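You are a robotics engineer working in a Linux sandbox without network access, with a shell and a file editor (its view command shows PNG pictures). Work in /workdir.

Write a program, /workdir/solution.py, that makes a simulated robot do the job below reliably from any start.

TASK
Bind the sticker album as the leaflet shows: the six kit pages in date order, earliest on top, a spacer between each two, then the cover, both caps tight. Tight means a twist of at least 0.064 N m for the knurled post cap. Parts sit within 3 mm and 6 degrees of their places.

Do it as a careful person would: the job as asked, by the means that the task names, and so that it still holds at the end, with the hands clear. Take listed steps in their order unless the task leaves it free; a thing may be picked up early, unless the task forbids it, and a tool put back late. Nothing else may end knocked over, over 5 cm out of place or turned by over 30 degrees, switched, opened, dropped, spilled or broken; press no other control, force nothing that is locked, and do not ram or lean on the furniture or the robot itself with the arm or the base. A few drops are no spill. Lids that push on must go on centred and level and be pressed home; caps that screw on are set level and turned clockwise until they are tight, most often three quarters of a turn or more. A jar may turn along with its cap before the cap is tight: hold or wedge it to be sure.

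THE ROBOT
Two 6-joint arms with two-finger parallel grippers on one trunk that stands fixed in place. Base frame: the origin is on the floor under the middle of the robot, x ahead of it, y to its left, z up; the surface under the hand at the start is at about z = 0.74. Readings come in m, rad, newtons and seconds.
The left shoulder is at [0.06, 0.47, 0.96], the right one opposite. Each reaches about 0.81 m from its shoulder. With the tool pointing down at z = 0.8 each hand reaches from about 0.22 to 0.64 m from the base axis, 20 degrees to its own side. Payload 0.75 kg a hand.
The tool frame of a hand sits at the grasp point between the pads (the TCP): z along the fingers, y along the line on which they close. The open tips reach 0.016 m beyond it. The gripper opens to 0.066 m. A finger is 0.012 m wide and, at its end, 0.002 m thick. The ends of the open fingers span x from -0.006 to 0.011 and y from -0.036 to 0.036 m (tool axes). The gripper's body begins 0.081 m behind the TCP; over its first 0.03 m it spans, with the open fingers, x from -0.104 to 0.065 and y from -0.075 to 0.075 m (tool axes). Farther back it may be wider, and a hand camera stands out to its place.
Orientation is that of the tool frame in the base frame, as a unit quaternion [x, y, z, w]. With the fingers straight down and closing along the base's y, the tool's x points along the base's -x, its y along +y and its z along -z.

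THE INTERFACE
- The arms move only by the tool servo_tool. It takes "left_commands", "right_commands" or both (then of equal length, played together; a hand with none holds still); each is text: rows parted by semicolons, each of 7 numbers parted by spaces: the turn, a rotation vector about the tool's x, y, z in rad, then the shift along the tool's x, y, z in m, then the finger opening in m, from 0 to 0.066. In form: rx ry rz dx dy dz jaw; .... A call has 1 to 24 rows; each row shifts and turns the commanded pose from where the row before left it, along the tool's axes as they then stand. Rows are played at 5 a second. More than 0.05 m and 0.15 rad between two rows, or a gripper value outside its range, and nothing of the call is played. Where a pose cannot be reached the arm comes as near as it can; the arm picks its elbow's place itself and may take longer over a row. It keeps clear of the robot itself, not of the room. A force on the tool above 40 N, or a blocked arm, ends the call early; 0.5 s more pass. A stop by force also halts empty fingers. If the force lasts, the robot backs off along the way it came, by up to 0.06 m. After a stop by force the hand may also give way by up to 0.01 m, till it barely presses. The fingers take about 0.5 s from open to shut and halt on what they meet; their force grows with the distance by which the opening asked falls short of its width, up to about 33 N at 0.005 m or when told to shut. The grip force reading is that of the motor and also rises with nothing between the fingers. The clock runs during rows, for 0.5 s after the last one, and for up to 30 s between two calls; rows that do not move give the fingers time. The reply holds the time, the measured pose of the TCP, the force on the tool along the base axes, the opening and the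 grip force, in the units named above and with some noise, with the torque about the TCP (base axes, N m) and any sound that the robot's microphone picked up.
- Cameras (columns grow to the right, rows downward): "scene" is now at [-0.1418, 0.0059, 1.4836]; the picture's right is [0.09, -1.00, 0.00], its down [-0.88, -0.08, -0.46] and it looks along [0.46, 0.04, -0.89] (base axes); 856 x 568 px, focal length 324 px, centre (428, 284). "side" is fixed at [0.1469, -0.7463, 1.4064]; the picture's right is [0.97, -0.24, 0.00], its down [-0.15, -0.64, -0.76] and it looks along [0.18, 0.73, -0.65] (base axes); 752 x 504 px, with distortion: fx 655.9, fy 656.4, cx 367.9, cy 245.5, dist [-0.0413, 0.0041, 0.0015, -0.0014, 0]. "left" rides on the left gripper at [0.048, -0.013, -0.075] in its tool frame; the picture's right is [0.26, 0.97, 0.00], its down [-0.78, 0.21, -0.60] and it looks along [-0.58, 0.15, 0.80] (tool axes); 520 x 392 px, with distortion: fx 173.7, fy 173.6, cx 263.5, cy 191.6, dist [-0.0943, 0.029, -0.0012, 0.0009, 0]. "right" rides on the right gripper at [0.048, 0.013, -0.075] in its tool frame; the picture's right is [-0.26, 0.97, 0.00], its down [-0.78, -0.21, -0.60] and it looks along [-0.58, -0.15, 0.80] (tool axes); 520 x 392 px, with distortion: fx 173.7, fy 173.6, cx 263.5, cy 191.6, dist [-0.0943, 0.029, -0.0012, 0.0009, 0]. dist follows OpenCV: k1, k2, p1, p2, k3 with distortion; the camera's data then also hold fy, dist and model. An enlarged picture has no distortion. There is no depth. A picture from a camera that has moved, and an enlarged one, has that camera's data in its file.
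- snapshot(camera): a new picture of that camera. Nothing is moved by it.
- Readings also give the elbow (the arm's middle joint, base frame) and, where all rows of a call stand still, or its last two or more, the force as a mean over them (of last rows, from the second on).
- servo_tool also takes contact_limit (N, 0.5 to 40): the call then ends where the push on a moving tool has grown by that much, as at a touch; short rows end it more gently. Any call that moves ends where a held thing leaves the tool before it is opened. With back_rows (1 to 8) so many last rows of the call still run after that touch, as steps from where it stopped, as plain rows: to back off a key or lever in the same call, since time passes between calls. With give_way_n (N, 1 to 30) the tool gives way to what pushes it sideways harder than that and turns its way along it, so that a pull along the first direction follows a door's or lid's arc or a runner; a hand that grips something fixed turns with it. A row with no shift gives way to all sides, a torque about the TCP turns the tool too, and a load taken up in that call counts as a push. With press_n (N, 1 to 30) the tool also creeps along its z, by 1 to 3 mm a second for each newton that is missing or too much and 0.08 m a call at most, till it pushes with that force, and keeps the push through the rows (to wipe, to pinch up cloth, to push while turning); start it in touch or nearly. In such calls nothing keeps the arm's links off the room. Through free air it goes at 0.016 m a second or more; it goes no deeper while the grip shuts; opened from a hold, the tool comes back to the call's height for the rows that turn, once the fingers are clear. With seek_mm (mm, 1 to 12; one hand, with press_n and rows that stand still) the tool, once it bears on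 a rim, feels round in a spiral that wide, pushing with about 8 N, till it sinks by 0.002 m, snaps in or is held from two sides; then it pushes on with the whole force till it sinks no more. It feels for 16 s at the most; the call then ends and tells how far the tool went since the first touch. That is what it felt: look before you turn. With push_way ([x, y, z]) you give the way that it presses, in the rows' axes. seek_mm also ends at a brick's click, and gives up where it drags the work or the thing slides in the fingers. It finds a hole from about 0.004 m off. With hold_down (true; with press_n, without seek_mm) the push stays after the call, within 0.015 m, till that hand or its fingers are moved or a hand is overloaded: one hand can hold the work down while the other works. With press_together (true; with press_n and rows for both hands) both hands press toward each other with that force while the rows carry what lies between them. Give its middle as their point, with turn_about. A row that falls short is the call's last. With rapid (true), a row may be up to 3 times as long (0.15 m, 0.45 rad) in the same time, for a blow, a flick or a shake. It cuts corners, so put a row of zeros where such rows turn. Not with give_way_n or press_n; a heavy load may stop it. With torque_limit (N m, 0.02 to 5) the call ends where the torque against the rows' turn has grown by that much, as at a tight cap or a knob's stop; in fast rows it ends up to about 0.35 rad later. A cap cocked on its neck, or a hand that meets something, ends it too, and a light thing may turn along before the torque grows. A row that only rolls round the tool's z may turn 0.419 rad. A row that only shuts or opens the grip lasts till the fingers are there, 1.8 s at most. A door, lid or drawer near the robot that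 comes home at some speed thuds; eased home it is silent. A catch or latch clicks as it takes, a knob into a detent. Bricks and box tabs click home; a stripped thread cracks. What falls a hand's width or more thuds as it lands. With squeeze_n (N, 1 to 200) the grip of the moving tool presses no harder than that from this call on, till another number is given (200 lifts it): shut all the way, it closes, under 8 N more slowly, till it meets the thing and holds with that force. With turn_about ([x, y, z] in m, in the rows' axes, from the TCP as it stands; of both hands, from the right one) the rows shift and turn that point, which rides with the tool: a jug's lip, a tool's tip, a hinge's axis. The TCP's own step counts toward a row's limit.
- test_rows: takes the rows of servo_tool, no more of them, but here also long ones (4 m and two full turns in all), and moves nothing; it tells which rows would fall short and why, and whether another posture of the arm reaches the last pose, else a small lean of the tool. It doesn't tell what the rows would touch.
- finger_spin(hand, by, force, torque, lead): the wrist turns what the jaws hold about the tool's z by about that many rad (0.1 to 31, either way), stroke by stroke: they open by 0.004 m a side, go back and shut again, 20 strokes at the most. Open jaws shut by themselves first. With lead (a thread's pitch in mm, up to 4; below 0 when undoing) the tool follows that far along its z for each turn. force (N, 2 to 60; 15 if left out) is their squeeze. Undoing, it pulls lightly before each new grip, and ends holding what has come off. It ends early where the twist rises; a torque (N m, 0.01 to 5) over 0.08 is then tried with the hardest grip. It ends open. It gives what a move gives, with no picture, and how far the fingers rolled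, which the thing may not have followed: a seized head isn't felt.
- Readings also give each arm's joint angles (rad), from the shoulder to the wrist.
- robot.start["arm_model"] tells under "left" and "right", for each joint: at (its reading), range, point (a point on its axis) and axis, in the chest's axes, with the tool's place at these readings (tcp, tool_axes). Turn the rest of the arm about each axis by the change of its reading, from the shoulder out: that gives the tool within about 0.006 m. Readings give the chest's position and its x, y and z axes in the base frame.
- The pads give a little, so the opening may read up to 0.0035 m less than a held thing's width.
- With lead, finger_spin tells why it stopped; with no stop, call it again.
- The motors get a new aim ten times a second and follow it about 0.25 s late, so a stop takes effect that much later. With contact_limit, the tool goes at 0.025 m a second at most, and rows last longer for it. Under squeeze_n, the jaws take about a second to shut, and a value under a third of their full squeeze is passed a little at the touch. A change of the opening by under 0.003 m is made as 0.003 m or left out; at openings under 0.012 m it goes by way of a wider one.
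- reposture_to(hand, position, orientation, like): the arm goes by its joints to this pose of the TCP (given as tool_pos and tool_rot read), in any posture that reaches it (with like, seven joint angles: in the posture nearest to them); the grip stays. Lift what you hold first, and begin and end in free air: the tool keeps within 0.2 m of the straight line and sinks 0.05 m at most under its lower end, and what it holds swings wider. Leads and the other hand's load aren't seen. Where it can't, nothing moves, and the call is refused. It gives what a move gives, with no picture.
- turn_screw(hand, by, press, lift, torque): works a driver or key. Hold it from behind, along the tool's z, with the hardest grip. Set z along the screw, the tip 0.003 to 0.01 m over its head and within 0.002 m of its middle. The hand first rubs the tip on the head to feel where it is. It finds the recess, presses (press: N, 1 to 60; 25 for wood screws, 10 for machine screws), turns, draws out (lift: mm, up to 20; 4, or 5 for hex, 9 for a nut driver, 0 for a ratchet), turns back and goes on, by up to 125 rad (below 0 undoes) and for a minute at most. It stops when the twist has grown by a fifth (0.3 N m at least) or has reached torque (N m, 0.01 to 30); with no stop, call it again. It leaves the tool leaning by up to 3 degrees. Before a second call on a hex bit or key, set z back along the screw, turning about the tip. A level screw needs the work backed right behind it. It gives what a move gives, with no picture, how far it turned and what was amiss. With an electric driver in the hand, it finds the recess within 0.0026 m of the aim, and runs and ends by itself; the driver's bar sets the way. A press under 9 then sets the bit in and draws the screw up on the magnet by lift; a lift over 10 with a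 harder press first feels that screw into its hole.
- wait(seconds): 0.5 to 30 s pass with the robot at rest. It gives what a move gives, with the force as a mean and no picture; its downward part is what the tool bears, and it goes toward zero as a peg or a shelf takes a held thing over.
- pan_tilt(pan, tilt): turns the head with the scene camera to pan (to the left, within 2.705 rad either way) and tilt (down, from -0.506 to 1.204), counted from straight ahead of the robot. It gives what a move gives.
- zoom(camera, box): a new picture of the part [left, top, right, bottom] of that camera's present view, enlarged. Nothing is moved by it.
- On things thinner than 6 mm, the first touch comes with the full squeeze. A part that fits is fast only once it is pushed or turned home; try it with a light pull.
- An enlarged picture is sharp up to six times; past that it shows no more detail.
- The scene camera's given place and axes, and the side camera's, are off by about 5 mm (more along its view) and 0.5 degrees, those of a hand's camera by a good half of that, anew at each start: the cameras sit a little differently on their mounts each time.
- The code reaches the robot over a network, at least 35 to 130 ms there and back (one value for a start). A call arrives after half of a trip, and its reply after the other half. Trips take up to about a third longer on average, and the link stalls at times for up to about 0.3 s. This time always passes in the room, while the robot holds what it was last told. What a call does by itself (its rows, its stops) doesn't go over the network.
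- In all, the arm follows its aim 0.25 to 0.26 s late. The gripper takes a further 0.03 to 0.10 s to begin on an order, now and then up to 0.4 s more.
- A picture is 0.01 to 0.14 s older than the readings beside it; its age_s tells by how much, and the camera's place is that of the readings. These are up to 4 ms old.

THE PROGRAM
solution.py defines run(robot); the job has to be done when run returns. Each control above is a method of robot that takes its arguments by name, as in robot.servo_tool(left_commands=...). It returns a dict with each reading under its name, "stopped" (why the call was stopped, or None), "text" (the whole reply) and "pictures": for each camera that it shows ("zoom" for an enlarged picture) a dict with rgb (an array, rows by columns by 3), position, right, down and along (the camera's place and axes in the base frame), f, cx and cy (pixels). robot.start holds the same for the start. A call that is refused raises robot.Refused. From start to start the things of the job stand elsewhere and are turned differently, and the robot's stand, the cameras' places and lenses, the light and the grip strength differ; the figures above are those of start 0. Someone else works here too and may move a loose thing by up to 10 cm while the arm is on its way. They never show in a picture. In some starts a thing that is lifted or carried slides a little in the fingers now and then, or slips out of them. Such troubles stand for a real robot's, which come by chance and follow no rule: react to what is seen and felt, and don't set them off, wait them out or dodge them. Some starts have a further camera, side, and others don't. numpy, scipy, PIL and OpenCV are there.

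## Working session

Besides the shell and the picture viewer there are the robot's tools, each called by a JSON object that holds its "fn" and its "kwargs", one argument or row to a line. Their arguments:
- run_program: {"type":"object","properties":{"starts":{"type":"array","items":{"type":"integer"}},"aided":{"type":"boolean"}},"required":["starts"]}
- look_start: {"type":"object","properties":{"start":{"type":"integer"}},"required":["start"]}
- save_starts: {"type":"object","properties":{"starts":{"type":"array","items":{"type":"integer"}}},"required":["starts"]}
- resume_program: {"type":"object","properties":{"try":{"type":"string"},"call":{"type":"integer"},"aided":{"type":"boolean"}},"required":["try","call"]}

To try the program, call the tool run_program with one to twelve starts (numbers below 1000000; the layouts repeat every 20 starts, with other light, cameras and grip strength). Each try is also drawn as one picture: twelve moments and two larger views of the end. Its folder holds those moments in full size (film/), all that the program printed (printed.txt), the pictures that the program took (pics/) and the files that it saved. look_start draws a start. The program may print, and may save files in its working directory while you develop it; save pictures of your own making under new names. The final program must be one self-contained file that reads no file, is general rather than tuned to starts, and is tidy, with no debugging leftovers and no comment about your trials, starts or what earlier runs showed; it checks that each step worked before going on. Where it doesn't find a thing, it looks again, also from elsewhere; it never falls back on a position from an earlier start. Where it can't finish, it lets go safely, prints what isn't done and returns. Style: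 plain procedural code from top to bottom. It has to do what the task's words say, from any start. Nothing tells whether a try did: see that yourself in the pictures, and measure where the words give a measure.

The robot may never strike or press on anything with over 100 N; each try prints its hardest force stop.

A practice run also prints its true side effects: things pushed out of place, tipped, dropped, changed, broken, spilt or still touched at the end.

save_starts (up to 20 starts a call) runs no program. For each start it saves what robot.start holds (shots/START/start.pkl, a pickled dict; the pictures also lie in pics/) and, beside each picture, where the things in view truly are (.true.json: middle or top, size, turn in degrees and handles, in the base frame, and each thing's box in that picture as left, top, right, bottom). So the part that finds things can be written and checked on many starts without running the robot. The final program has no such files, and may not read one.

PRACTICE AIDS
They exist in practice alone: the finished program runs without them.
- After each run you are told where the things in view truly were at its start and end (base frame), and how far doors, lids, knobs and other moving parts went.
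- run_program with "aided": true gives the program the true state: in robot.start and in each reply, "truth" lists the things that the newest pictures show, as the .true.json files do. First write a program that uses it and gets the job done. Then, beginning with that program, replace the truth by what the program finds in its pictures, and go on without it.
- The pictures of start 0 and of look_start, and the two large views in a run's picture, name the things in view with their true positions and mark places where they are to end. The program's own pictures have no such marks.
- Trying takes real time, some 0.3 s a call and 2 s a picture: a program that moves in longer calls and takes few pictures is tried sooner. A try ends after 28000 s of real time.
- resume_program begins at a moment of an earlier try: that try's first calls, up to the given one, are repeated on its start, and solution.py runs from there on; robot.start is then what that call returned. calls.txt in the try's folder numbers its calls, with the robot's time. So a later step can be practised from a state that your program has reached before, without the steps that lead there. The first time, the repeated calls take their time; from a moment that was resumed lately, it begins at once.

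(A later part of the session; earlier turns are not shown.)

```bash
cd /workdir && cat dev/a_geom.py dev/b_vis.py
```

```text
"""Bind the sticker album: pages and spacers onto the posts, then the cover, then both caps.

Poses are 4 x 4 matrices in the base frame, lengths are in metres. The frame of a flat part
lies on its underside, midway between its two holes, with x toward the hinge end.
"""
import cv2
import numpy as np
from scipy.ndimage import gaussian_filter1d
from scipy.optimize import linear_sum_assignment, nnls
from scipy.spatial.transform import Rotation

MM = 0.001
DEG = np.pi / 180

# The kit: each page's date (month, day), colour and the place of its index tab.
PAGES = {
    "red": ((8, 29), (190, 55, 52), 23.3 * MM),
    "blue": ((9, 5), (50, 92, 185), 14.0 * MM),
    "brown": ((9, 26), (115, 75, 45), 4.6 * MM),
    "orange": ((10, 17), (230, 128, 42), -4.6 * MM),
    "purple": ((10, 24), (122, 72, 165), -14.0 * MM),
    "green": ((12, 5), (72, 150, 70), -23.3 * MM),
}
WHITE, BLACK, MAT, WOOD, YELLOW = (230, 226, 220), (60, 58, 60), (68, 86, 114), (195, 165, 115), (235, 190, 50)
PANELS = [(-41.0, -16.8, -23.9, 23.9), (-76.2, -46.7, -22.2, 22.2),
          (-110.15, -80.7, -22.2, 22.2), (-144.25, -114.9, -22.2, 22.2)]
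COVER_LABEL = (-50.1, -23.85, -23.05, 23.05)
FLOWERS = [(-70.5, 14.5, 9.0, 4.0), (-87.5, -12.5, 13.0, 6.5), (-122.5, 8.0, 19.5, 9.5)]
STOPS = [(-161, -137, 29.5, 35.9), (-161, -137, -35.9, -29.5), (-21, 3, 29.5, 35.9), (-21, 3, -35.9, -29.5),
         (-177.3, -169.6, -20, 20), (11.4, 18.4, -20, 20)]
MAT_Z = 0.749                    # top of the board
MAT_HALF = (0.160, 0.360)
JIG_ON_MAT = (0.129, -0.044)     # where the stops put the middle between the posts
LEAFLET_X = 0.190                # the leaflet's foot, from the middle of the mat
HOLE_Y = 19 * MM
POST_TOP = 40 * MM               # above the board
RISER = 8 * MM
CAP_RADIUS, CAP_HEIGHT = 8 * MM, 13.5 * MM


# ---------------------------------------------------------------- poses

def rot(vector):
    return Rotation.from_rotvec(vector).as_matrix()


def rotvec(matrix):
    return Rotation.from_matrix(matrix[:3, :3]).as_rotvec()


def pose(position=(0, 0, 0), turn=(0, 0, 0)):
    T = np.eye(4)
    T[:3, :3] = rot(turn) if np.ndim(turn) == 1 else turn
    T[:3, 3] = position
    return T


def flat(x, y, z, yaw=0.0):
    return pose((x, y, z), (0, 0, yaw))


def inv(T):
    return pose(-T[:3, :3].T @ T[:3, 3], T[:3, :3].T)


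def apply(T, points):
    return np.asarray(points, float) @ T[:3, :3].T + T[:3, 3]


def yaw_of(T):
    return np.arctan2(T[1, 0], T[0, 0])


def tilt_of(T):
    return np.arccos(np.clip(T[2, 2], -1, 1))


def gap(A, B):
    """Shift and turn, along the base axes, that take pose B to pose A."""
    return np.r_[A[:3, 3] - B[:3, 3], rotvec(A[:3, :3] @ B[:3, :3].T)]


def nudged(T, step):
    return pose(T[:3, 3] + step[:3], rot(step[3:]) @ T[:3, :3])


def wrap(angle):
    return (angle + np.pi) % (2 * np.pi) - np.pi


class Unfinished(Exception):
    """The job can't be carried on."""


class Setback(Exception):
    """A step went wrong and has to be tried again."""



# ---------------------------------------------------------------- what the parts look like
# An edge is a row of: middle (3), half its length (3), the way across it (3), its sort.
# Brightness falls along the way across a white or wooden edge; a grid line is a bright ridge.

WHITE_EDGE, WOOD_EDGE, GRID_LINE, ANY_EDGE = range(4)


def box_edges(box, z, sort, corner=0.0, piece=11.0):
    x0, x1, y0, y1 = box
    rows = []
    for axis, low, high, sides in ((0, x0, x1, (y0, y1)), (1, y0, y1, (x0, x1))):
        ends = np.linspace(low + corner, high - corner, max(1, round((high - low) / piece)) + 1)
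        for a, b in zip(ends, ends[1:]):
            for side, way in zip(sides, (-1, 1)):
                row = np.zeros(10)
                row[[axis, 1 - axis, 2, 3 + axis]] = np.array([(a + b) / 2, side, z, 0.45 * (b - a)]) * MM
                row[7 - axis], row[9] = way, sort
                rows.append(row)
    return np.array(rows)


def ring_edges(y, z, radius, sort, angles):
    return np.array([np.r_[np.array([radius * c, y + radius * s, z, -0.7 * s, 0.7 * c, 0]) * MM, -c, -s, 0, sort]
                     for c, s in zip(np.cos(np.radians(angles)), np.sin(np.radians(angles)))])


def hole_edges(z, sort, angles=range(0, 360, 45)):
    return np.vstack([ring_edges(y / MM, z, 2.97, sort, angles) for y in (-HOLE_Y, HOLE_Y)])


def shaded_spacer_edges():
    """A spacer in the hand's shadow, seen from its -x side: top, near lower edge, and the holes' far lower rims."""
    lower = box_edges((-10, 10, -28, 28), 0, ANY_EDGE, 0.5, 8.0)
    return np.vstack([box_edges((-10, 10, -28, 28), 3, ANY_EDGE, 0.5, 8.0), lower[lower[:, 6] < 0],
                      hole_edges(3, ANY_EDGE, range(0, 360, 30)), hole_edges(0, ANY_EDGE, (-25, 0, 25))])


def cap_edges():
    """A cap seen from its -x side: the upper rim and the near part of the lower rim."""
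    return np.vstack([ring_edges(0, 12, 7.95, ANY_EDGE, range(0, 360, 15)), ring_edges(0, 0, 7.95, ANY_EDGE, range(120, 241, 10))])


def grid_edges():
    along_y = [[x, y, 0, 0, 0.0075, 0, 1, 0, 0, GRID_LINE]
               for x in np.linspace(-0.14, 0.14, 15) for y in np.linspace(-0.33, 0.33, 34)]
    along_x = [[x, y, 0, 0.0075, 0, 0, 0, 1, 0, GRID_LINE]
               for x in np.linspace(-0.13, 0.13, 14) for y in np.linspace(-0.34, 0.34, 35)]
    return np.array(along_y + along_x)


def moved_edges(T, edges):
    R = T[:3, :3].T
    return np.hstack([apply(T, edges[:, :3]), edges[:, 3:6] @ R, edges[:, 6:9] @ R, edges[:, 9:]])


EDGES = {
    "page": np.vstack([box_edges(panel, 4, WHITE_EDGE, 2.0) for panel in PANELS]),
    "cover": box_edges(COVER_LABEL, 3, WHITE_EDGE, 3.0, 5.0),
    "spacer": np.vstack([box_edges((-10, 10, -28, 28), 3, WHITE_EDGE, 0.5, 6.0), hole_edges(3, WHITE_EDGE)]),
    "shaded spacer": shaded_spacer_edges(),
    "cap": cap_edges(),
    "board": np.vstack([grid_edges()] + [moved_edges(flat(*JIG_ON_MAT, 0), box_edges(stop, 2.5, WOOD_EDGE, 0.5, 12.0))
                                         for stop in STOPS]),
}
OUTLINE = {"page": (-167, 11, -28, 28, 4), "cover": (-155, 11, -29, 29, 3), "spacer": (-10, 10, -28, 28, 3),
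           "back": (-169, 11, -29, 29, 3), "cap": (-8, 8, -8, 8, 14)}


def kind_of(name):
    return "page" if name in PAGES else name.split()[0]


def inside(box, x, y, margin=0.0):
    return (x > box[0] - margin) & (x < box[1] + margin) & (y > box[2] - margin) & (y < box[3] + margin)


def paint(name, x, y):
    """Colour of a part's top at places x, y (mm, its own frame); NaN where the part isn't."""
    kind = kind_of(name)
    colour = np.full(x.shape + (3,), np.nan, np.float32)
    if kind == "page":
        tab = PAGES[name][2] / MM
        colour[inside((-154, 11, -28, 28), x, y) | inside((-167, -153, tab - 4.5, tab + 4.5), x, y)] = PAGES[name][1]
        for panel in PANELS:
            colour[inside(panel, x, y)] = WHITE
    elif kind == "cover":
        colour[inside(OUTLINE[kind], x, y)] = BLACK
        colour[inside(COVER_LABEL, x, y)] = WHITE
        for cx, cy, outer, inner in FLOWERS:
            radius = np.hypot(x - cx, y - cy)
            colour[(radius < outer) & (radius > inner)] = YELLOW
    elif kind == "spacer":
        colour[inside(OUTLINE[kind], x, y)] = WHITE
        colour[np.hypot(x, abs(y) - HOLE_Y / MM) < 3] = BLACK
    elif kind == "back":
        colour[inside(OUTLINE[kind], x, y)] = BLACK
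        for stop in STOPS:
            colour[inside(stop, x, y)] = WOOD
    return colour


# ---------------------------------------------------------------- pictures

def view_of(picture):
    axes = np.array([picture["right"], picture["down"], picture["along"]], float).T
    u, _, vt = np.linalg.svd(axes)
    return {"rgb": picture["rgb"].astype(np.float32), "read": pose(picture["position"], u @ vt),
            "f": np.array([picture["f"], picture.get("fy", picture["f"])]),
            "c": np.array([picture["cx"], picture["cy"]]) - 0.5, "dist": picture.get("dist")}


def project(view, points):
    """Pixels of points given in the camera's frame; far outside the picture if behind it."""
    depth = np.maximum(points[..., 2], 1e-4)
    x, y = np.clip(points[..., 0] / depth, -9, 9), np.clip(points[..., 1] / depth, -9, 9)
    if view["dist"] is not None:
        k1, k2, p1, p2, k3 = view["dist"]
        r = x * x + y * y
        g = 1 + r * (k1 + r * (k2 + r * k3))
        x, y = x * g + 2 * p1 * x * y + p2 * (r + 2 * x * x), y * g + p1 * (r + 2 * y * y) + 2 * p2 * x * y
    return np.stack([x, y], -1) * view["f"] + view["c"]


def in_picture(view, pixels, margin=1):
    height, width = view["rgb"].shape[:2]
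    return inside((margin, width - 1 - margin, margin, height - 1 - margin), pixels[..., 0], pixels[..., 1])


def sample(image, pixels):
    table = np.clip(pixels, -1e4, 1e4).astype(np.float32).reshape(len(pixels), -1, 2)
    values = cv2.remap(image, table, None, cv2.INTER_LINEAR)
    return values.reshape(pixels.shape[:-1] + image.shape[2:])


def hidden(points, eye, blockers):
    """Which points the eye can't see because the top of one of the (kind, pose) blockers is in the way."""
    result = np.zeros(len(points), bool)
    for kind, T in blockers:
        local, origin = apply(inv(T), points) / MM, apply(inv(T), eye) / MM
        for z in (0, OUTLINE[kind][4]):
            share = (z - origin[2]) / np.minimum(local[:, 2] - origin[2], -1e-6)
            hit = origin + (local - origin) * share[:, None]
            result |= (local[:, 2] < OUTLINE[kind][4] - 1) & (share > 0) & inside(OUTLINE[kind], hit[:, 0], hit[:, 1], 2.0)
    return result


def measure_edges(view, edges, reach):
    """Look for each edge (camera frame) within reach of where it is expected.

    Gives which edges were in view, which were found, their pixels, their normals and a sigma.
    """
    middle, half, across, sort = edges[:, :3], edges[:, 3:6], edges[:, 6:9], edges[:, 9]
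    centre = project(view, middle)
    along = (project(view, middle + half) - project(view, middle - half)) / 2
    normal = along[:, ::-1] * [1, -1] / np.maximum(np.linalg.norm(along, axis=1), 1e-9)[:, None]
    scale = ((project(view, middle + across * MM) - centre) * normal).sum(1)
    normal, scale = normal * np.sign(scale)[:, None], abs(scale)
    grid = sort == GRID_LINE
    span = np.maximum(reach / MM * scale, 2.0)
    step = np.maximum(np.maximum(span / 13, 0.5), grid * 0.25 * scale)
    shown = in_picture(view, centre + along, 3) & in_picture(view, centre - along, 3) & (scale > np.where(grid, 0.45, 0.2))
    found, pixels = shown.copy(), centre.copy()
    if shown.any():
        ticks = np.arange(-20, 21)
        offsets = step[shown, None] * ticks
        patch = sample(view["rgb"], centre[shown, None, None] + normal[shown, None, None] * offsets[..., None, None]
                       + along[shown, None, None] * np.linspace(-1, 1, 12)[:, None])
        level = np.choose(sort[shown, None, None].astype(int), [patch.min(3), patch[..., 0], patch.mean(3), 0]).mean(2) + 8
        change = np.linalg.norm(gaussian_filter1d(patch.mean(2), 1.4, axis=1, order=1, mode="nearest"), axis=2)
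        fall = -gaussian_filter1d((level / 255) ** 1.8, 1.4, axis=1, order=1, mode="nearest")
        ridge = gaussian_filter1d(np.log(level), 1.2, axis=1) - gaussian_filter1d(np.log(level), 3.5, axis=1)
        matlike = ((patch[..., 2] > patch[..., 0] + 6) & (patch[..., 2] < 2.6 * patch[..., 0] + 10)).mean(2) > 0.9
        ridge[cv2.erode(matlike.astype(np.uint8), np.ones((1, 13))) == 0] = -1
        response = np.choose(sort[shown, None].astype(int), [fall, fall, ridge, change])
        peak = np.where(abs(offsets) <= span[shown, None], response, -1e9).argmax(1).clip(5, 35)
        rows = np.arange(len(peak))
        a, b, c = (response[rows, peak + k] for k in (-1, 0, 1))
        pixels[shown] += normal[shown] * (step[shown] * (peak - 20 + 0.5 * (a - c) / np.minimum(a - 2 * b + c, -1e-9)))[:, None]
        before, after = level[rows, peak - 4], level[rows, peak + 4]
        falls = (before > 1.25 * after) & (before - after > 18)
        stands_out = (b > 0.004) & (np.minimum(a, c) > -1) & (abs(np.log(before / after)) < 0.12)
        clear = np.choose(sort[shown].astype(int), [falls, falls, stands_out, b > 2.0])
        found[shown] = clear & (b >= a) & (b >= c)
        shown[shown] = found[shown] | np.where(grid[shown], matlike[:, 14:27].all(1), (level.max(1) > 45) | (sort[shown] == ANY_EDGE))
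    sigma = np.where(grid, np.hypot(0.35, 0.35 * scale), np.hypot(0.2, 0.1 * scale))
    return shown, found, pixels, normal, sigma, scale


def fit_edges(views, edges, T, spread, reaches, prior=None):
    """Refine T, the pose of a set of edges in the camera's frame.

    The pose is varied along its own axes, about its own origin; spread is the sigma of the prior
    pose in these six, or their covariance. Gives the pose, its covariance, and which edges were in view and which fitted.
    """
    prior = T if prior is None else prior
    stiffness = np.linalg.inv(spread) if np.ndim(spread) == 2 else np.diag(1 / np.asarray(spread) ** 2)
    for reach in reaches:
        seen = [measure_edges(view, moved_edges(T, edges), reach) for view in views]
        for narrowing in (1.0, 0.6, 0.35, 0.2, 0.2):
            H, g = stiffness.copy(), np.zeros(6)
            off = inv(T) @ prior
            g += stiffness @ np.r_[off[:3, 3], rotvec(off)]
            fitted = np.zeros(len(edges), bool)
            for view, (_, found, pixels, normal, sigma, scale) in zip(views, seen):
                points = edges[found, :3]
                base = project(view, apply(T, points))
                miss = ((pixels[found] - base) * normal[found]).sum(1)
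                shifts = [np.broadcast_to(e, points.shape) for e in np.eye(3)] + [np.cross(e, points) for e in np.eye(3)]
                J = np.stack([((project(view, apply(T, points + 1e-5 * s)) - base) * normal[found]).sum(1) / 1e-5
                              for s in shifts], 1)
                width = np.maximum(2 * sigma[found], narrowing * 0.5 * reach / MM * scale[found])
                weight = 1 / (1 + (miss / width) ** 2) ** 2 / sigma[found] ** 2
                H += J.T @ (J * weight[:, None])
                g += J.T @ (weight * miss)
                fitted[np.flatnonzero(found)[abs(miss) < 2.5 * sigma[found]]] = True
            step = np.linalg.solve(H, g)
            T = T @ pose(step[:3], step[3:])
    return T, np.linalg.inv(H), np.any([s[0] for s in seen], 0), fitted


def colour_features(rgb):
    """Whiteness, red against green and yellow against blue."""
    r, g, b = np.moveaxis(rgb, -1, 0)
    return np.stack([rgb.min(-1), r - g, (r + g) / 2 - b], -1)


def search_colours(view, points, colours, T, spread, rounds=14):
    """Rough pose of coloured points in the camera's frame, by a random search that narrows round T."""
    image = cv2.GaussianBlur(view["rgb"], (0, 0), 1.5)
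    image = np.dstack([colour_features(image), image.max(2)]).astype(np.float32)
    dark = 0.22 * np.percentile(image[..., 3], 90)
    wanted = colour_features(colours)
    chance = np.random.default_rng(0)
    mean, cover = np.zeros(6), np.diag(np.asarray(spread) ** 2)
    for number in range(rounds):
        steps = chance.multivariate_normal(mean, cover, 900 if number == 0 else 250)
        moved = points @ np.swapaxes(rot(steps[:, 3:]), 1, 2) + steps[:, None, :3]
        pixels = project(view, apply(T, moved))
        values = sample(image, pixels)
        weight = (in_picture(view, pixels) & (values[..., 3] > dark))[..., None].astype(np.float32)
        count = weight.sum(1, keepdims=True) + 1e-6
        a = (values[..., :3] - (values[..., :3] * weight).sum(1, keepdims=True) / count) * weight
        b = (wanted - (wanted * weight).sum(1, keepdims=True) / count) * weight
        score = (a * b).sum((1, 2)) / np.sqrt((a * a).sum((1, 2)) * (b * b).sum((1, 2)) + 1e-6)
        score -= 0.003 * ((steps / spread) ** 2).sum(1)
        best = steps[np.argsort(-score)[:30]]
        mean, cover = best.mean(0), 1.5 * np.cov(best.T) + 0.1 * cover
    return T @ pose(mean[:3], mean[3:]), score.max()
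```

```bash
cd /workdir && cat dev/c_arm.py dev/e_hand.py
```

```text
# ---------------------------------------------------------------- the arms
# An arm is steered by its "tips" frame: the tool's axes, at the middle between the fingertips.

JOINTS = [0, 1, 3, 4, 5, 6]
OPEN = 0.066
DOWN = np.diag([-1.0, 1.0, -1.0])
DEAD_BAND = np.array([2.5, 19.0, 8.0, 4.5, 4.5, 4.5]) * 1e-3      # half of each joint's friction lag, rad
SAG = np.array([0.0, 19.0, 8.0, 0.0, 0.0, 0.0]) * 1e-3            # the joint's mean offset from its aim
STIFFNESS = np.array([250.0, 250.0, 250.0, 28.0, 28.0, 28.0])     # N m per rad
WRIST_REACH = 0.597
LOCAL_ERROR = np.array([0.5 * MM] * 3 + [0.12 * DEG] * 3)


def make_arm(start, name):
    model = start["arm_model"][name]
    chest = np.array(start["chest position"])
    axes = np.array(model["axis"])[JOINTS]
    arm = {"name": name, "at": np.array(model["at"])[JOINTS], "range": np.array(model["range"])[JOINTS],
           "axes": axes / np.linalg.norm(axes, axis=1)[:, None], "points": np.array(model["point"])[JOINTS] + chest,
           "home": pose(chest + model["tcp"], Rotation.from_matrix(np.transpose(model["tool_axes"])).as_matrix()),
           "way": np.zeros(6), "lag": np.array([SAG + DEAD_BAND, SAG - DEAD_BAND]), "jaw": OPEN, "held": None, "tips": pose((0.003, 0, 0.016)),
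           "known": False, "parked": False}
    note_readings(arm, start)
    arm["aim"] = arm["read"]
    # Errors of the readings: joint offsets, camera mount, stand, and a rest that changes from place to place.
    arm["error"] = np.zeros(24)
    arm["doubt"] = np.diag(np.r_[[0.01] * 3, 0.03, 0.02, 0.08, [0.003] * 3, [0.008] * 3,
                                 [0.012] * 3, [0.008] * 3, LOCAL_ERROR] ** 2)
    arm["last_look"] = arm["read"]
    return arm


def forward(arm, q):
    """Tool pose and Jacobian at joint angles q."""
    T, axes, points = np.eye(4), [], []
    for axis, point, turn in zip(arm["axes"], arm["points"], rot(arm["axes"] * (q - arm["at"])[:, None])):
        axes.append(T[:3, :3] @ axis)
        points.append(apply(T, point))
        T = T @ pose(point - turn @ point, turn)
    T = T @ arm["home"]
    return T, np.vstack([np.cross(axes, T[:3, 3] - np.array(points)).T, np.transpose(axes)])


def joints_for(arm, T, q):
    for _ in range(30):
        now, J = forward(arm, q)
        miss = gap(T, now)
        if abs(miss).max() < 2e-6:
            break
        step = np.linalg.solve(J.T @ J + 1e-7 * np.eye(6), J.T @ miss)
        q = q + step * min(1.0, 0.3 / abs(step).max())
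        q[2] = max(q[2], 0.1)
    return q


def note_readings(arm, reply):
    name = arm["name"]
    arm["read"] = pose(reply[name + "_tool_pos"], Rotation.from_quat(reply[name + "_tool_rot"]).as_matrix())
    arm["q"] = joints_for(arm, arm["read"], np.array(reply[name + "_joint angles"])[JOINTS])
    arm["width"] = reply[name + "_gripper_width"]
    arm["force"] = np.array(reply[name + "_contact_force"])
    arm["torque"] = np.array(reply[name + "_torque"])


def error_map(arm, q):
    """How the errors of the readings shift and turn the tool at joint angles q."""
    T, J = forward(arm, q)
    stand = np.eye(6)
    stand[:3, 3:] = np.cross(np.eye(3), T[:3, 3] - (0.45, 0.0, MAT_Z)).T
    return np.hstack([J, np.kron(np.eye(2), T[:3, :3]), stand, np.eye(6)])


def true_tool(arm):
    return nudged(arm["read"], error_map(arm, arm["q"]) @ arm["error"])


def tips_of(arm):
    return true_tool(arm) @ arm["tips"]


def camera_of(arm):
    return true_tool(arm) @ arm["mount"]


def joints_at(arm, tips, q):
    """The joint readings at which the fingertips truly have this pose."""
    tool = tips @ inv(arm["tips"])
    for _ in range(2):
        q = joints_for(arm, nudged(tool, -error_map(arm, q) @ arm["error"]), q)
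    return q


def learn_error(arm, tool, doubt):
    """Kalman update from a true tool pose that was seen with this covariance."""
    keep = np.ones(24)
    keep[18:] = np.exp(-np.linalg.norm(gap(arm["read"], arm["last_look"]) * [1, 1, 1, 0.2, 0.2, 0.2]) / 0.1 - 0.1)
    x = arm["error"] * keep
    P = arm["doubt"] * np.outer(keep, keep) + np.diag((1 - keep ** 2) * np.r_[np.zeros(18), LOCAL_ERROR] ** 2)
    A = error_map(arm, arm["q"])
    gain = P @ A.T @ np.linalg.inv(A @ P @ A.T + doubt)
    arm["error"] = x + gain @ (gap(tool, arm["read"]) - A @ x)
    arm["doubt"] = P - gain @ A @ P
    arm["last_look"], arm["known"] = arm["read"], True


def note_move(job, arm, aim, reply):
    """Take in the reply to a move. Gives the reason if the robot stopped early."""
    for each in job["arms"]:
        note_readings(each, reply)
    arm["aim"], arm["parked"] = aim, False
    if reply["stopped"]:
        print(arm["name"], "arm stopped:", reply["stopped"])
        arm["aim"], arm["way"] = arm["read"], np.zeros(6)
    return reply["stopped"]


def send(job, arm, aims, **options):
    """Play commanded tool poses as rows. Gives the reason if the robot stopped early."""
    for first in range(0, len(aims), 24):
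        batch = [arm["aim"], *aims[first:first + 24]]
        steps = [inv(a) @ b for a, b in zip(batch, batch[1:])]
        rows = "; ".join(" ".join("%.7f" % v for v in [*rotvec(step), *step[:3, 3], arm["jaw"]]) for step in steps)
        stop = note_move(job, arm, batch[-1], job["robot"].servo_tool(**{arm["name"] + "_commands": rows}, **options))
        if stop:
            return stop
    return None


def joint_aim(arm, q, before, push=(0, 0, 0)):
    """The aim that takes the joints from before to q: it leads by their friction lag and by what gives the tool this push (N)."""
    arm["way"] = np.clip(arm["way"] + (q - before) / 0.003, -1, 1)
    lag = (arm["lag"] * (1 + np.outer([-1, 1], arm["way"])) / 2).sum(0)
    return q - lag + push @ forward(arm, q)[1][:3] / STIFFNESS


def follow(job, arm, path, push=(0, 0, 0), trim=(0, 0), grip_first=False):
    """Move through joint angles, with the aim shifted sideways by trim."""
    straightest = min(0.25, arm["q"][2] - 0.05)
    if any(q[2] < straightest or (q < arm["range"][:, 0]).any() or (q > arm["range"][:, 1] + 0.02).any() for q in path):
        raise Setback("the %s arm does not reach there" % arm["name"])
    aims, last = [arm["aim"]] * grip_first, arm["aim"]
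    for before, q in zip([arm["q"], *path], path):
        aim = flat(*trim, 0) @ forward(arm, joint_aim(arm, q, before, push))[0]
        whole = gap(aim, last)
        count = int(max(np.linalg.norm(whole[:3]) / 0.048, np.linalg.norm(whole[3:]) / 0.145)) + 1
        aims += [nudged(last, whole * (k + 1) / count) for k in range(count)]
        last = aim
    return send(job, arm, aims)


def step_to(job, arm, q):
    """Make a short move straight in the joints, which ends more exactly than rows do."""
    aim = joint_aim(arm, q, arm["q"])
    T = forward(arm, aim)[0]
    try:
        reply = job["robot"].reposture_to(hand=arm["name"], position=T[:3, 3].tolist(), like=np.insert(aim, 2, 0).tolist(),
                                          orientation=Rotation.from_matrix(T[:3, :3]).as_quat().tolist())
    except job["robot"].Refused:
        print("! refused")  #dbg
        return send(job, arm, [nudged(arm["aim"], gap(T, arm["aim"]) * share) for share in (0.33, 0.66, 1)])
    return note_move(job, arm, T, reply) or note_move(job, arm, T, job["robot"].wait(seconds=0.5))


def line(arm, waypoints, step):
    """Joint angles along straight lines from where the fingertips are through these poses."""
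    path, here, q = [], tips_of(arm), arm["q"]
    for there in waypoints:
        whole = gap(there, here)
        count = int(max(np.linalg.norm(whole[:3]) / step, np.linalg.norm(whole[3:]) / 0.11)) + 1
        for k in range(count):
            q = joints_at(arm, nudged(here, whole * (k + 1) / count), q)
            path.append(q)
        here = there
    return path


def move(job, arm, *waypoints, step=0.03):
    return follow(job, arm, line(arm, waypoints, step))


def raised(T, height):
    return nudged(T, np.array([0, 0, height, 0, 0, 0]))


def at_height(T, z):
    return raised(T, z - T[2, 3])


def settle(job, arm, tips, trust=0.8):
    """Come down to a pose with every joint sliding, which ends far more exactly than a small step does.

    In backing off for this the shoulder goes first, so that the hand doesn't dip.
    """
    q = joints_at(arm, tips, arm["q"])
    sinking = q - joints_at(arm, raised(tips, 0.010), q)
    way = np.where(abs(sinking) > 0.002, np.sign(sinking), [1, 1, -1, 1, -1, 1])
    back = sinking + way * [0.010, 0.012, 0.014, 0.020, 0.020, 0.020]
    climb = forward(arm, q)[1][2]
    back[1] -= max(0.011 + climb @ back, 0.0) / climb[1]
    lifted = arm["q"].copy()
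    lifted[1] = min(lifted[1], q[1] - back[1])
    stop = follow(job, arm, [lifted, q - back, q - back]) or step_to(job, arm, q)
    if not stop:
        arm["lag"] = arm["lag"] + trust * np.clip(arm["q"] - q, -0.03, 0.03)
    return stop


def set_jaw(job, arm, opening, **options):
    arm["jaw"] = opening
    return send(job, arm, [arm["aim"]] * 2, **options)


def leaning(yaw, pitch):
    """Tool axes with the fingers closing across the heading yaw and the wrist leaning back from it."""
    return rot([0, 0, yaw]) @ rot([0, -pitch, 0]) @ DOWN


def park(job, arm):
    if not arm["parked"]:
        here = tips_of(arm)
        side = np.sign(arm["points"][0, 1])
        move(job, arm, at_height(here, max(here[2, 3], MAT_Z + 0.11)), pose((0.27, 0.5 * side, 0.97), DOWN), step=0.04)
        arm["parked"] = True


# ---------------------------------------------------------------- the hand cameras

def finger_edges(width):
    """The outline of both fingertips in the tips frame: end, far inner edge and near outer edge."""
    rows = []
    for side in (-1, 1):
        near, far = (np.array([x, side * width / 2 / MM, 0]) for x in (5.07, -5.07))
        for start, way, into in ((near, far - near, (0, 0, -1)), (far, 14 * np.array([-0.351, side * 0.098, -1]), (1, 0, 0)),
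                                 (near + (0, side * 1.6, 0), 8 * np.array([0.197, side * 0.448, -1]), (-1, 0, 0))):
            rows += [np.r_[(start + way * share) * MM, way * 0.1 * MM, into, WOOD_EDGE] for share in (0.25, 0.5, 0.75)]
    return np.array(rows)


def find_fingertips(job, arm):
    """Measure where the fingertips lie before the hand's camera, whose mount is known only roughly."""
    step_to(job, arm, arm["q"])
    job["wide"][arm["name"]] = snapshot(job, arm["name"])
    arm["mount"] = inv(arm["read"]) @ job["wide"][arm["name"]]["read"]
    for opening in (0.045, 0.030, 0.056):
        set_jaw(job, arm, opening)
        edges = finger_edges(arm["width"])
        guess = inv(arm["mount"]) @ arm["tips"]
        view = zoom(job, arm["name"], apply(guess, corners((-0.022, 0.016, -0.012 - opening / 2, 0.012 + opening / 2), -0.004)))
        fits = [fit_edges([view], edges, guess @ flat(x, y, 0), [0.004] * 3 + [0.3 * DEG] * 3, (0.004, 0.002, 0.001), guess)
                for x in (0, -0.003, 0.003) for y in (0, -0.003, 0.003)]
        T, _, _, fitted = max(fits, key=lambda fit: fit[3].sum())
        print(arm["name"], "tips", fitted.sum(), (arm["mount"] @ T)[:3, 3] / MM, rotvec(arm["mount"] @ T) / DEG)  #dbg
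        if fitted.mean() > 0.75:
            arm["tips"] = arm["mount"] @ T
            return
    raise Unfinished("the %s fingertips were not seen" % arm["name"])


def lying(job):
    """(name, pose) of all that lies on the board."""
    return [("back", job["back"]), *job["bound"].items(), *job["parts"].items()]


def board_colours(job):
    """Points scattered over the board and round it, and the colours that they should have."""
    spots = np.random.default_rng(0).uniform((-0.19, -0.39, 0), (0.19, 0.39, 0), (14000, 3))
    on_mat = (abs(spots[:, :2]) < MAT_HALF).all(1)
    points, colours = apply(job["board"], spots), np.where(on_mat[:, None], MAT, WOOD).astype(np.float32)
    for name, T in lying(job):
        local = apply(inv(T), points) / MM
        colour = paint(name, local[:, 0], local[:, 1])
        painted = ~np.isnan(colour[:, 0])
        colours[painted], points[painted, 2] = colour[painted], T[2, 3] + OUTLINE[kind_of(name)][4] * MM
    return points, colours


def colour_guess(job, view, camera, pivot, blockers):
    """The pivot's rough pose in the camera's frame, from the colours of all that lies on the board."""
    points, colours = board_colours(job)
    near = np.random.default_rng(1).random(len(points)) < (0.15 / np.linalg.norm(points - camera[:3, 3], axis=1)) ** 2
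    use = near & in_picture(view, project(view, apply(inv(camera), points)), -20) & ~hidden(points, camera[:3, 3], blockers)
    return search_colours(view, apply(inv(pivot), points[use][:1500]), colours[use][:1500], inv(camera) @ pivot,
                          np.array([0.007] * 3 + [3 * DEG] * 3))[0]


def look(job, arm):
    """Take a picture with the hand's camera and learn from the board in it where the hand truly is.

    Gives whether the board was made out, by edges that run both ways.
    """
    view = job["wide"][arm["name"]] = snapshot(job, arm["name"])
    arm["read"] = view["read"] @ inv(arm["mount"])
    camera = camera_of(arm)
    pivot = pose(tips_of(arm)[:3, 3])
    blockers = [(kind_of(name), T) for name, T in lying(job)]
    if arm["held"]:
        blockers.append((kind_of(arm["held"]), tips_of(arm) @ arm["grip"]))
    edges = np.vstack(job["marks"] + [moved_edges(T, EDGES[kind_of(name)]) for name, T in job["parts"].items()
                                      if abs(T[2, 3] - MAT_Z - RISER) < 1e-4])
    edges = moved_edges(inv(pivot), edges[~hidden(edges[:, :3], camera[:3, 3], blockers)])
    edges = edges[in_picture(view, project(view, apply(inv(camera) @ pivot, edges[:, :3])), -40)]
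    across = abs(edges[:, 6]) > abs(edges[:, 7])
    A = error_map(arm, arm["q"])[:3]
    unsure = np.sqrt(np.trace(A @ arm["doubt"] @ A.T)) > 0.002
    expected = inv(camera) @ pivot
    guess = expected if arm["known"] else colour_guess(job, view, camera, pivot, blockers)
    best, best_score, best_share = None, 0, 0
    for x, y in sorted([(x, y) for x in (0, -0.006, 0.006) for y in (0, -0.006, 0.006)], key=np.linalg.norm):
        T, doubt, shown, fitted = fit_edges([view], edges, guess @ flat(x, y, 0), [0.005] * 3 + [2 * DEG] * 3, (0.004, 0.002, 0.0012), guess)
        share = min((fitted & way).sum() / ((shown & way).sum() + 6) for way in (across, ~across))
        score = share + 2 * fitted.sum() / (shown.sum() + 12) - (not unsure) * np.linalg.norm(gap(T, guess)[:3]) / 0.04
        if score > best_score:
            best, best_score, best_share = (pivot @ inv(T) @ inv(arm["mount"]), doubt), score, share
            note = ((x, y), [(int((shown & way).sum()), int((fitted & way).sum())) for way in (across, ~across)])  #dbg
        if best_share > (0.6 if unsure else 0.45):
            break
    print("  look", arm["name"], "%.2f" % best_share, unsure, best and note, "moved", best and (gap(best[0] @ arm["tips"], tips_of(arm)) / UNITS).round(1), "sd", best and (np.sqrt(np.diag(best[1])) / UNITS).round(2))  #dbg
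    if best_share > 0.3:
        learn_error(arm, best[0], 4 * best[1] + np.diag([0.1 * MM] * 3 + [0.03 * DEG] * 3) ** 2)
    return best_share > 0.3


def search(job, wanted):
    """Look for a part that the scene camera misses with the hands' cameras, from over each half of the board."""
    for arm in job["arms"]:
        park(job, arm)
    for arm, side in zip(job["arms"], (1, -1)):
        move(job, arm, job["board"] @ pose((-0.1, 0.15 * side, 0.22), leaning(0, 12 * DEG)))
        look(job, arm)
        views = board_pictures(job, arm["name"], camera_of(arm))
        T = fit_board(job, views, camera_of(arm), [0.005] * 3 + [DEG] * 3)
        park(job, arm)
        if T is not None:
            found = find_parts(job, views, job["board"] @ inv(T))
            job["parts"].update({name: U for name, U in found.items() if name.split()[0] == wanted})


def fit_near(views, camera, name, T, spread, pivot=0.0):
    """Pose of a part that lies or is held about at T, seen from close by, and the share of its edges that fit.

    The spread is that of shifts along the part's axes and of turns about the point at x = pivot.
    """
    kind, offset = kind_of(name), flat(pivot, 0, 0)
    guess = inv(camera) @ T @ offset
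    if kind in ("spacer", "cap"):
        edges, reaches, views = EDGES["shaded spacer" if kind == "spacer" else kind], (0.0012, 0.0008, 0.0005), views[-1:]
        upward = np.cross(inv(guess)[:3, 3], (0, 1, 0))
        variant = np.array([0, 1.7 * MM, 0, 0, 0, 0] if spread[1] > MM else [0, 0, 0, 0, 1.7 * spread[4], 0])
        starts = [guess @ pose(shift * upward / np.linalg.norm(upward) + way * variant[:3], way * variant[3:])
                  for shift in np.linspace(-0.005, 0.005, 19) for way in (0, -1, 1)]
    else:
        edges, reaches = EDGES[kind], (0.002, 0.001, 0.0007)
        x0, x1, y0, y1, top = OUTLINE[kind]
        spots = np.random.default_rng(0).uniform((x0, y0, top), (x1, y1, top), (1000, 3))
        colours = paint(name, spots[:, 0], spots[:, 1])
        painted = ~np.isnan(colours[:, 0])
        starts = [guess, search_colours(views[0], apply(inv(offset), spots[painted] * MM), colours[painted], guess, np.array(spread), 10)[0]]
    fits = [fit_edges(views, moved_edges(inv(offset), edges), start, spread, reaches, guess) for start in starts]
    U, _, shown, fitted = max(fits, key=lambda fit: fit[3].sum())
    return camera @ U @ inv(offset), fitted.sum() / max(shown.sum(), 0.4 * len(edges))
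```

```bash
cd /workdir && cat dev/f_plan.py dev/h_caps.py; nproc
```

```text
# ---------------------------------------------------------------- what each arm can reach

GRIPPER = np.array([[x, y, z] for x in np.linspace(-0.104, 0.065, 9) for y in np.linspace(-0.075, 0.075, 7)
                    for z in (-0.097, -0.127)] + [[x, 0, z] for x in (-0.04, 0.04) for z in (-0.16, -0.2, -0.24)])
GRIP_PLACES = {"spacer": (0, -3), "page": (-70, -85, -100, -115), "cover": (-65, -80, -95, -110)}


def strain(job, arm, tips, exact=False):
    """For each of a stack of poses: zero if easy, growing toward the limits of reach and room, infinite beyond.

    An arm that is nearly stretched moves unevenly, which counts for more where the work has to be exact.
    """
    wrist = (tips @ inv(arm["tips"]) @ (0, 0, -0.1997, 1))[:, :3] - arm["error"][12:15] - arm["points"][1]
    distance = np.linalg.norm(wrist, axis=1)
    ahead = wrist * (1, 1, 0) / np.hypot(*wrist[:, :2].T)[:, None]
    forearm_slope = np.arccos(np.minimum(distance / 0.6058, 1)) - np.arcsin(wrist[:, 2] / distance)
    wrist_bend = np.arctan2(-tips[:, 2, 2], (tips[:, :3, 2] * ahead).sum(1)) - forearm_slope
    wrist_roll = abs(np.arctan2((tips[:, :3, 1] * ahead).sum(1), np.cross(ahead, tips[:, :3, 1])[:, 2]))
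    points = GRIPPER @ np.swapaxes(tips[:, :3, :3], 1, 2) + tips[:, None, :3, 3]
    x, y, z = np.moveaxis(apply(inv(job["back"]), points), -1, 0)
    album = max([T[2, 3] - MAT_Z for T in job["bound"].values()], default=0)
    board = z - np.where(inside(OUTLINE["back"], x / MM, y / MM, 10), album, 0.006)
    platform = np.maximum(points[..., 0] - 0.18, points[..., 2] - 0.835)
    leaflet = 0.87 * (0.066 + 0.565 * z - x)
    room = np.minimum(board, np.minimum(platform, leaflet)).min(1)
    cost = (np.maximum(distance - 0.56, 0) / 0.02) ** 2 + (np.maximum(0.03 - room, 0) / 0.015) ** 2
    cost += (np.maximum(28 * DEG - wrist_bend, 0) / (8 * DEG)) ** 2 + 0.25 * wrist_roll ** 2
    cost += (np.maximum(distance - (0.572 if exact else 0.584), 0) / (0.006 if exact else 0.003)) ** 2
    turned = (tips[:, 1, 1] < -0.1) | (wrist_roll > 158 * DEG)
    return np.where((distance < WRIST_REACH) & (room > 0.008) & (wrist_bend > 8 * DEG) & ~turned, cost, np.inf)


def cap_grip(pitch):
    """The fingertips' pose on a cap: the pads' middle on its axis, the tips clear of what it stands on."""
    return pose((0, 0, 0.0095 + 0.002 * np.sin(pitch)), leaning(0, pitch)) @ pose((0, 0, 0.0055))


def grips(name):
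    """Ways to take a part: the fingertips' poses in its frame, and how awkward each is."""
    if kind_of(name) == "cap":
        pitches = np.arange(0, 49, 3)
        return np.array([cap_grip(pitch * DEG) for pitch in pitches]), (pitches / 20) ** 2
    places = GRIP_PLACES[kind_of(name)]
    choices = [(x, pitch) for x in places for pitch in range(0, 49, 3)]
    return (np.array([pose((x * MM, 0, 0), leaning(0, pitch * DEG)) for x, pitch in choices]),
            np.array([((pitch - 10) / 15) ** 2 + ((x - places[0]) / (4 if places[0] == 0 else 30)) ** 2 for x, pitch in choices]))


def grip_strain(job, arm, T, poses, exact=False):
    return np.maximum(strain(job, arm, T @ poses, exact), strain(job, arm, raised(T, 0.035) @ poses, exact))


def floor_under(job, name, T, poses, margin=2):
    """For each grip on a part at T, the height of the highest thing on which the open fingers would come down."""
    side = OUTLINE[kind_of(name)][3]
    pads = np.array([[x, way * (side + y), 0] for x in (-10, -2, 6) for y in (1, 5, 9) for way in (-1, 1)]) * MM
    points = apply(T, poses[:, None, :3, 3] * (1, 0, 0) + pads)
    floor = np.full(len(poses), MAT_Z)
    for other, U in lying(job):
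        if other != name:
            outline, local = OUTLINE[kind_of(other)], apply(inv(U), points)
            top = apply(U, local * (1, 1, 0) + (0, 0, outline[4] * MM))[..., 2]
            floor = np.maximum(floor, (top * inside(outline, local[..., 0] / MM, local[..., 1] / MM, margin)).max(1))
    return floor


def cramping(job, name, T, poses, margin=2):
    """For each grip: much if something is in the fingers' way, some if leaning fingertips can't get below a thin part."""
    room = apply(T, poses[:, :3, 3] * (1, 0, 0))[:, 2] - floor_under(job, name, T, poses, margin)
    lean = np.maximum(np.arccos(-poses[:, 2, 2]) - 30 * DEG, 0) / (3 * DEG)
    return 40.0 * (room < -0.002) + lean ** 2 * (room < 0.003) * (kind_of(name) != "cap")


def faces(name, T):
    """The poses that stand for the same placing of a part."""
    if kind_of(name) == "cap":
        return [flat(*T[:3, 3], yaw * DEG) for yaw in sorted(range(-90, 91, 15), key=abs)]
    return sorted([T, T @ flat(0, 0, 0, np.pi)], key=lambda U: -U[0, 0]) if kind_of(name) == "spacer" else [T]


def resting_places(job, names):
    """Where such a part can wait for another grip: (cost, pose, the part that lies there now), on a riser or on the mat."""
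    kind = kind_of(names[0])
    x0, x1, y0, y1, _ = OUTLINE[kind]
    outline = np.array([[x, y, 0] for x in np.linspace(x0, x1, 2 + (x1 - x0) // 10) for y in np.linspace(y0, y1, 7)]) * MM
    middle = flat(-(x0 + x1) / 2 * MM, 0, 0)
    spots = np.array([job["board"] @ flat(x, y, 0, yaw * DEG) @ middle for x in np.arange(-0.151, -0.04, 0.004)
                      for y in np.arange(-0.2, 0.2, 0.01) for yaw in (0, -20, 20, -45, 45, -80, 80, -90, 90)])
    others = [thing for thing in lying(job) if [thing[0]] != names]
    points = outline @ np.swapaxes(spots[:, :3, :3], 1, 2) + spots[:, None, :3, 3]
    spots = spots[~(covered(points, 0.005, others + job["risers"]) | (points[..., 0] < 0.195)).any(1)]
    places = [(11, T, None) for T in spots[::1 + len(spots) // 300]]
    for first, T in job["risers"]:
        if kind_of(first) == kind:
            for yaw in range(-60, 61, 10) if kind == "spacer" else (0,):
                place = faces(first, T)[0] @ flat(0, 0, 0, yaw * DEG)
                there = [thing[0] for thing in others if covered(apply(place, outline), 0.005, [thing]).any()]
                if len(there) < 2:
                    places.append((7 + abs(yaw) / 40, place, (there or [None])[0]))
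    return places


def plan_carry(job, names, goal):
    """Choose among these parts, the arms and the grips: (name, arm, its pose, grip, where to, whether that is the goal).

    A part that no arm can bring straight to its goal goes first to a place from which one can.
    """
    poses, awkward = grips(names[0])
    arms = job["arms"]
    starts = [(name, k, T, awkward + grip_strain(job, arm, T, poses) + cramping(job, name, T, poses) + 8 * arm["misses"]["take"])
              for name in names for T in faces(name, job["parts"][name]) for k, arm in enumerate(arms)]
    goals = [min(faces(names[0], goal), key=lambda U: (awkward + grip_strain(job, arm, U, poses, True)).min()) for arm in arms]
    ends = [grip_strain(job, arm, U, poses, True) + 4 * arm["misses"]["thread"] for arm, U in zip(arms, goals)]
    options = [(cost + ends[k], name, k, T, goals[k]) for name, k, T, cost in starts]
    if min(option[0].min() for option in options) > 7 + 9 * (kind_of(names[0]) == "cap"):
        for detour, place, owner in resting_places(job, names):
            tight = cramping(job, owner or (names[0] if len(names) == 1 else kind_of(names[0])), place, poses, 6)
            there = [grip_strain(job, arm, place, poses) + tight for arm in arms]
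            onward = detour + min((awkward + a + b).min() for a, b in zip(there, ends))
            options += [(onward + cost + there[k], name, k, T, place) for name, k, T, cost in starts if owner in (None, name)]
    cost, name, k, T, target = min(options, key=lambda option: option[0].min())
    if cost.min() == np.inf:
        raise Setback("the %s lies out of reach" % names[0])
    grip = poses[cost.argmin()]
    print("PLAN", name, arms[k]["name"], "cost %.1f" % cost.min(), "x %.0f pitch %.0f" % (grip[0, 3] / MM, np.arccos(-grip[2, 2]) / DEG), "direct yaws %.0f %.0f d %.0f" % (yaw_of(T) / DEG, yaw_of(target) / DEG, 1000 * np.linalg.norm((at_height(target, MAT_Z + 0.036) @ grip @ inv(arms[k]["tips"]) @ (0, 0, -0.1997, 1))[:3] - arms[k]["error"][12:15] - arms[k]["points"][1])) if target is goals[k] else ((inv(job["board"]) @ target)[:3, 3].round(3), round(yaw_of(target) / DEG)))  #dbg
    return name, arms[k], T, grip, target, target is goals[k]


# ---------------------------------------------------------------- the caps

CAP_OPENING = 0.030
CAP_SEAT, THREAD_LEAD, THREAD_TURNS = 32 * MM, 0.8 * MM, 4
SHORT_STROKE = 30 * DEG
PRESS = 4.5                      # N, down on a cap while it is turned
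TIGHT = 0.064                    # N m
PLAY = 1.4 * MM                  # how far a cap goes along with the hand before the board slides or the album tips
FREE_LAG = np.outer([1, 0], [0, 0.012, 0, 0, 0, 0])      # a rising shoulder trails by this more unless the hand bears on something


def plan_strokes(job, cap):
    """Choose how a hand swings round a cap's axis: the arm, its grip, the heading at which a stroke ends, its greatest angle."""
    yaws = np.arange(95, -96, -5) * DEG
    options = []
    for arm in job["arms"]:
        for pitch in np.arange(0, 49, 4) * DEG:
            poses = np.array([flat(*cap[:3, 3], yaw) @ cap_grip(pitch) for yaw in yaws])
            cost = strain(job, arm, poses, True)
            for first in range(len(yaws)):
                for last in range(first + 6, min(first + 31, len(yaws))):
                    worst = cost[first:last + 1].max()
                    options.append((30 / (last - first) + worst / 3 + pitch, arm, pitch, first, last, worst))
    cost, arm, pitch, first, last, worst = min(options, key=lambda option: option[0])
    if cost == np.inf:
        raise Unfinished("no hand can turn the cap")
    print("STROKES", arm["name"], "pitch %.0f from %.0f to %.0f worst %.1f" % (pitch / DEG, yaws[first] / DEG, yaws[last] / DEG, worst))  #dbg
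    return {"arm": arm, "cap": cap, "grip": cap_grip(pitch), "end": yaws[last], "longest": yaws[first] - yaws[last],
            "left": 2 * np.pi * THREAD_TURNS, "twists": [], "trims": np.zeros((2, 2))}


def cap_height(job, arm, cap):
    """How high the underside of the cap on a post stands above the board, seen with the hand's camera, or None."""
    for _ in range(2):
        look(job, arm)
        camera = camera_of(arm)
        T = flat(*cap[:3, 3], np.arctan2(*(cap[:3, 3] - camera[:3, 3])[1::-1]))
        U, share = fit_near(close_views(job, arm, "cap", T), camera, "cap", T, (0.001, 0.0012, 0.004, DEG, DEG, 0.1 * DEG))
        print("  cap %.2f" % share, (gap(U, at_height(T, MAT_Z)) / UNITS).round(2))  #dbg
        if share > 0.5 and np.linalg.norm(gap(U, T)[:2]) < 0.004:
            return U[2, 3] - MAT_Z
    return None


def cap_on_post(job, arm, seat):
    """Whether a cap stands on the post, seen from where the hand is or else from right over it."""
    cap = raised(seat, THREAD_TURNS * THREAD_LEAD)
    if cap_height(job, arm, cap):
        return True
    work = plan_strokes(job, cap)
    go_over(job, work["arm"], axis_at(work, work["longest"] / 2) @ work["grip"], CAP_OPENING)
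    return cap_height(job, work["arm"], cap) is not None


def axis_at(work, angle):
    """The cap's frame as the hand has to meet it, so far before the end of a stroke."""
    return flat(*work["cap"][:3, 3], work["end"] + angle)


def arc(work, grip, first, last):
    """Joint angles that swing the hand round the cap's axis from one angle to another."""
    path = [work["arm"]["q"]]
    for angle in np.linspace(first, last, int(abs(last - first) / (7.5 * DEG)) + 2):
        path.append(joints_at(work["arm"], axis_at(work, angle) @ grip, path[-1]))
    return path[1:]


def place_as_read(arm, tips):
    """Where the readings put the tool at a pose over the board; this follows the board if it slides."""
    return forward(arm, joints_at(arm, tips, arm["q"]))[0][:2, 3]


def swing_open(job, work, first, last):
    """Open the hand, swing it round the cap, and learn the lag of the joints that were still sliding at the end."""
    arm, lag = work["arm"], work["arm"]["lag"]
    arm["jaw"], arm["lag"] = CAP_OPENING, lag + FREE_LAG
    path = arc(work, work["grip"], first, last)
    try:
        if not follow(job, arm, path[1:], grip_first=True):
            lag = lag + 0.3 * np.clip(arm["q"] - path[-1], -0.02, 0.02) * (np.outer([-1, 1], path[-1] - path[-2]) > 0.01)
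    finally:
        arm["lag"] = lag
    report("open", arm, axis_at(work, last) @ work["grip"], job)  #dbg


def stroke(job, work, angle, slid):
    """Grip the cap and turn it clockwise. Gives the twist that is felt at the end, with the wrist's friction in it.

    The hand presses toward the album's middle all the while, which keeps the album down between its stops. It strays
    differently before and after the shoulder turns back, so each of these legs learns its own trim against dragging the board.
    """
    arm = work["arm"]
    arm["jaw"] = 0.0
    send(job, arm, [arm["aim"]], squeeze_n=200)
    if abs(arm["width"] - 2 * CAP_RADIUS + 0.001) > 0.003:
        raise Setback("the fingers missed the cap")
    report("shut", arm, axis_at(work, angle) @ work["grip"], job)  #dbg
    held = inv(axis_at(work, angle)) @ tips_of(arm)
    held[1, 3] = 0
    path = arc(work, held, angle, 0)
    toward = apply(job["back"], (-0.018, 0.005, 0)) - work["cap"][:3, 3] - (0, 0, CAP_HEIGHT / 2)
    push = PRESS * toward / -toward[2]
    top = int(np.argmin([q[1] for q in path]))
    for leg, trim in zip((path[:top + 1], path[top + 1:]) if top else ([], path), work["trims"]):
        if leg:
            follow(job, arm, leg, push, trim)
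            stray = ((arm["read"] - forward(arm, leg[-1])[0]) @ arm["tips"])[:2, 3] + np.clip(0.3 * slid, -0.7 * PLAY, 0.7 * PLAY)
            trim[:] = np.clip(trim - 0.8 * stray * (1 - PLAY / max(np.linalg.norm(stray), PLAY)), -0.005, 0.005)
            report("leg %d stray %s trim %s" % (len(leg), (stray / MM).round(1), (trim / MM).round(1)), arm, forward(arm, leg[-1])[0] @ inv(arm["read"]) @ tips_of(arm), job)  #dbg
    twist = arm["torque"][2]
    follow(job, arm, path[-1:], 0.4 * push, 0.4 * work["trims"][int(top < len(path) - 1)])
    report("eased", arm, axis_at(work, 0) @ held, job)  #dbg
    for each in job["arms"]:
        each["doubt"][[12, 13, 17], [12, 13, 17]] += np.array([0.4 * MM, 0.4 * MM, 0.1 * DEG]) ** 2
    return twist


def turn_tight(job, work, seat):
    """Go down round the cap and turn it, stroke by stroke, until it is tight.

    Even the hardest grip slips on the cap long before its thread strips, so it is turned till the twist has grown
    and stays; near the thread's end the strokes are short, since the fingers creep off a cap on which they slip.
    """
    arm, longest, twists = work["arm"], work["longest"], work["twists"]
    start = axis_at(work, longest) @ work["grip"]
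    go_over(job, arm, start, CAP_OPENING)
    for clearance in (0.012, 0.0):
        sure_look(job, arm)
        settle(job, arm, raised(start, clearance))
    look(job, arm)
    swing_open(job, work, longest, 0)
    look(job, arm)
    grown, origin = np.zeros(3), place_as_read(arm, start)
    while work["left"] > -2 * SHORT_STROKE or grown.mean() < TIGHT:
        if work["left"] < -2 * np.pi:
            raise Unfinished("a cap does not get tight")
        angle = np.clip(work["left"] - 0.5 * SHORT_STROKE, SHORT_STROKE, longest)
        swing_open(job, work, 0, angle)
        if len(twists) % 2:
            look(job, arm)
        ready = axis_at(work, angle) @ work["grip"]
        if np.linalg.norm(gap(tips_of(arm), ready)[:3]) > 0.003:
            settle(job, arm, ready, 0.3)
            report("resettled", arm, ready, job)  #dbg
        twists.append(stroke(job, work, angle, place_as_read(arm, start) - origin))
        grown = np.array(twists[-3:]) - np.median(twists[:9])
        work["left"] -= angle
        work["cap"] = raised(seat, THREAD_LEAD * max(work["left"] / (2 * np.pi), 0))
        print("stroke %.2f turns left" % (work["left"] / 2 / np.pi), grown, (place_as_read(arm, start) - origin) / MM)  #dbg
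    print("A cap is tight: the twist has grown by %.3f N m." % grown.mean())
    swing_open(job, work, 0, SHORT_STROKE)


def screw_down(job, seat):
    """Tighten the cap that sits on a post. Gives the height at which it is then seen, or None."""
    work = plan_strokes(job, raised(seat, THREAD_TURNS * THREAD_LEAD))
    for _ in range(4):
        try:
            turn_tight(job, work, seat)
            height = cap_height(job, work["arm"], seat)
            rise(job, work["arm"])
            return height
        except (Setback, job["robot"].Refused) as trouble:
            print("Trying again:", trouble)
            clear_hands(job)
    raise Unfinished("a cap could not be turned")
2
```

```bash
cd /workdir && ls runs/039_start2002 runs/039_start2002/film; cat runs/039_start2002/printed.txt
```

```text
runs/039_start2002:
calls.txt
film
film.png
pics
printed.txt
solution.py

runs/039_start2002/film:
00_0s.png
01_39s.png
02_89s.png
03_129s.png
04_184s.png
05_300s.png
06_426s.png
07_651s.png
08_763s.png
09_896s.png
10_1105s.png
11_1248s.png
On the posts: green
On the posts: spacer
On the posts: purple
On the posts: spacer
On the posts: orange
On the posts: spacer
On the posts: brown
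On the posts: spacer
On the posts: blue
On the posts: spacer
On the posts: red
On the posts: cover
On the posts: cap
On the posts: cap
A cap is tight: the twist has grown by 0.073 N m.
A cap is tight: the twist has grown by 0.180 N m.
Done: the album is bound.
```

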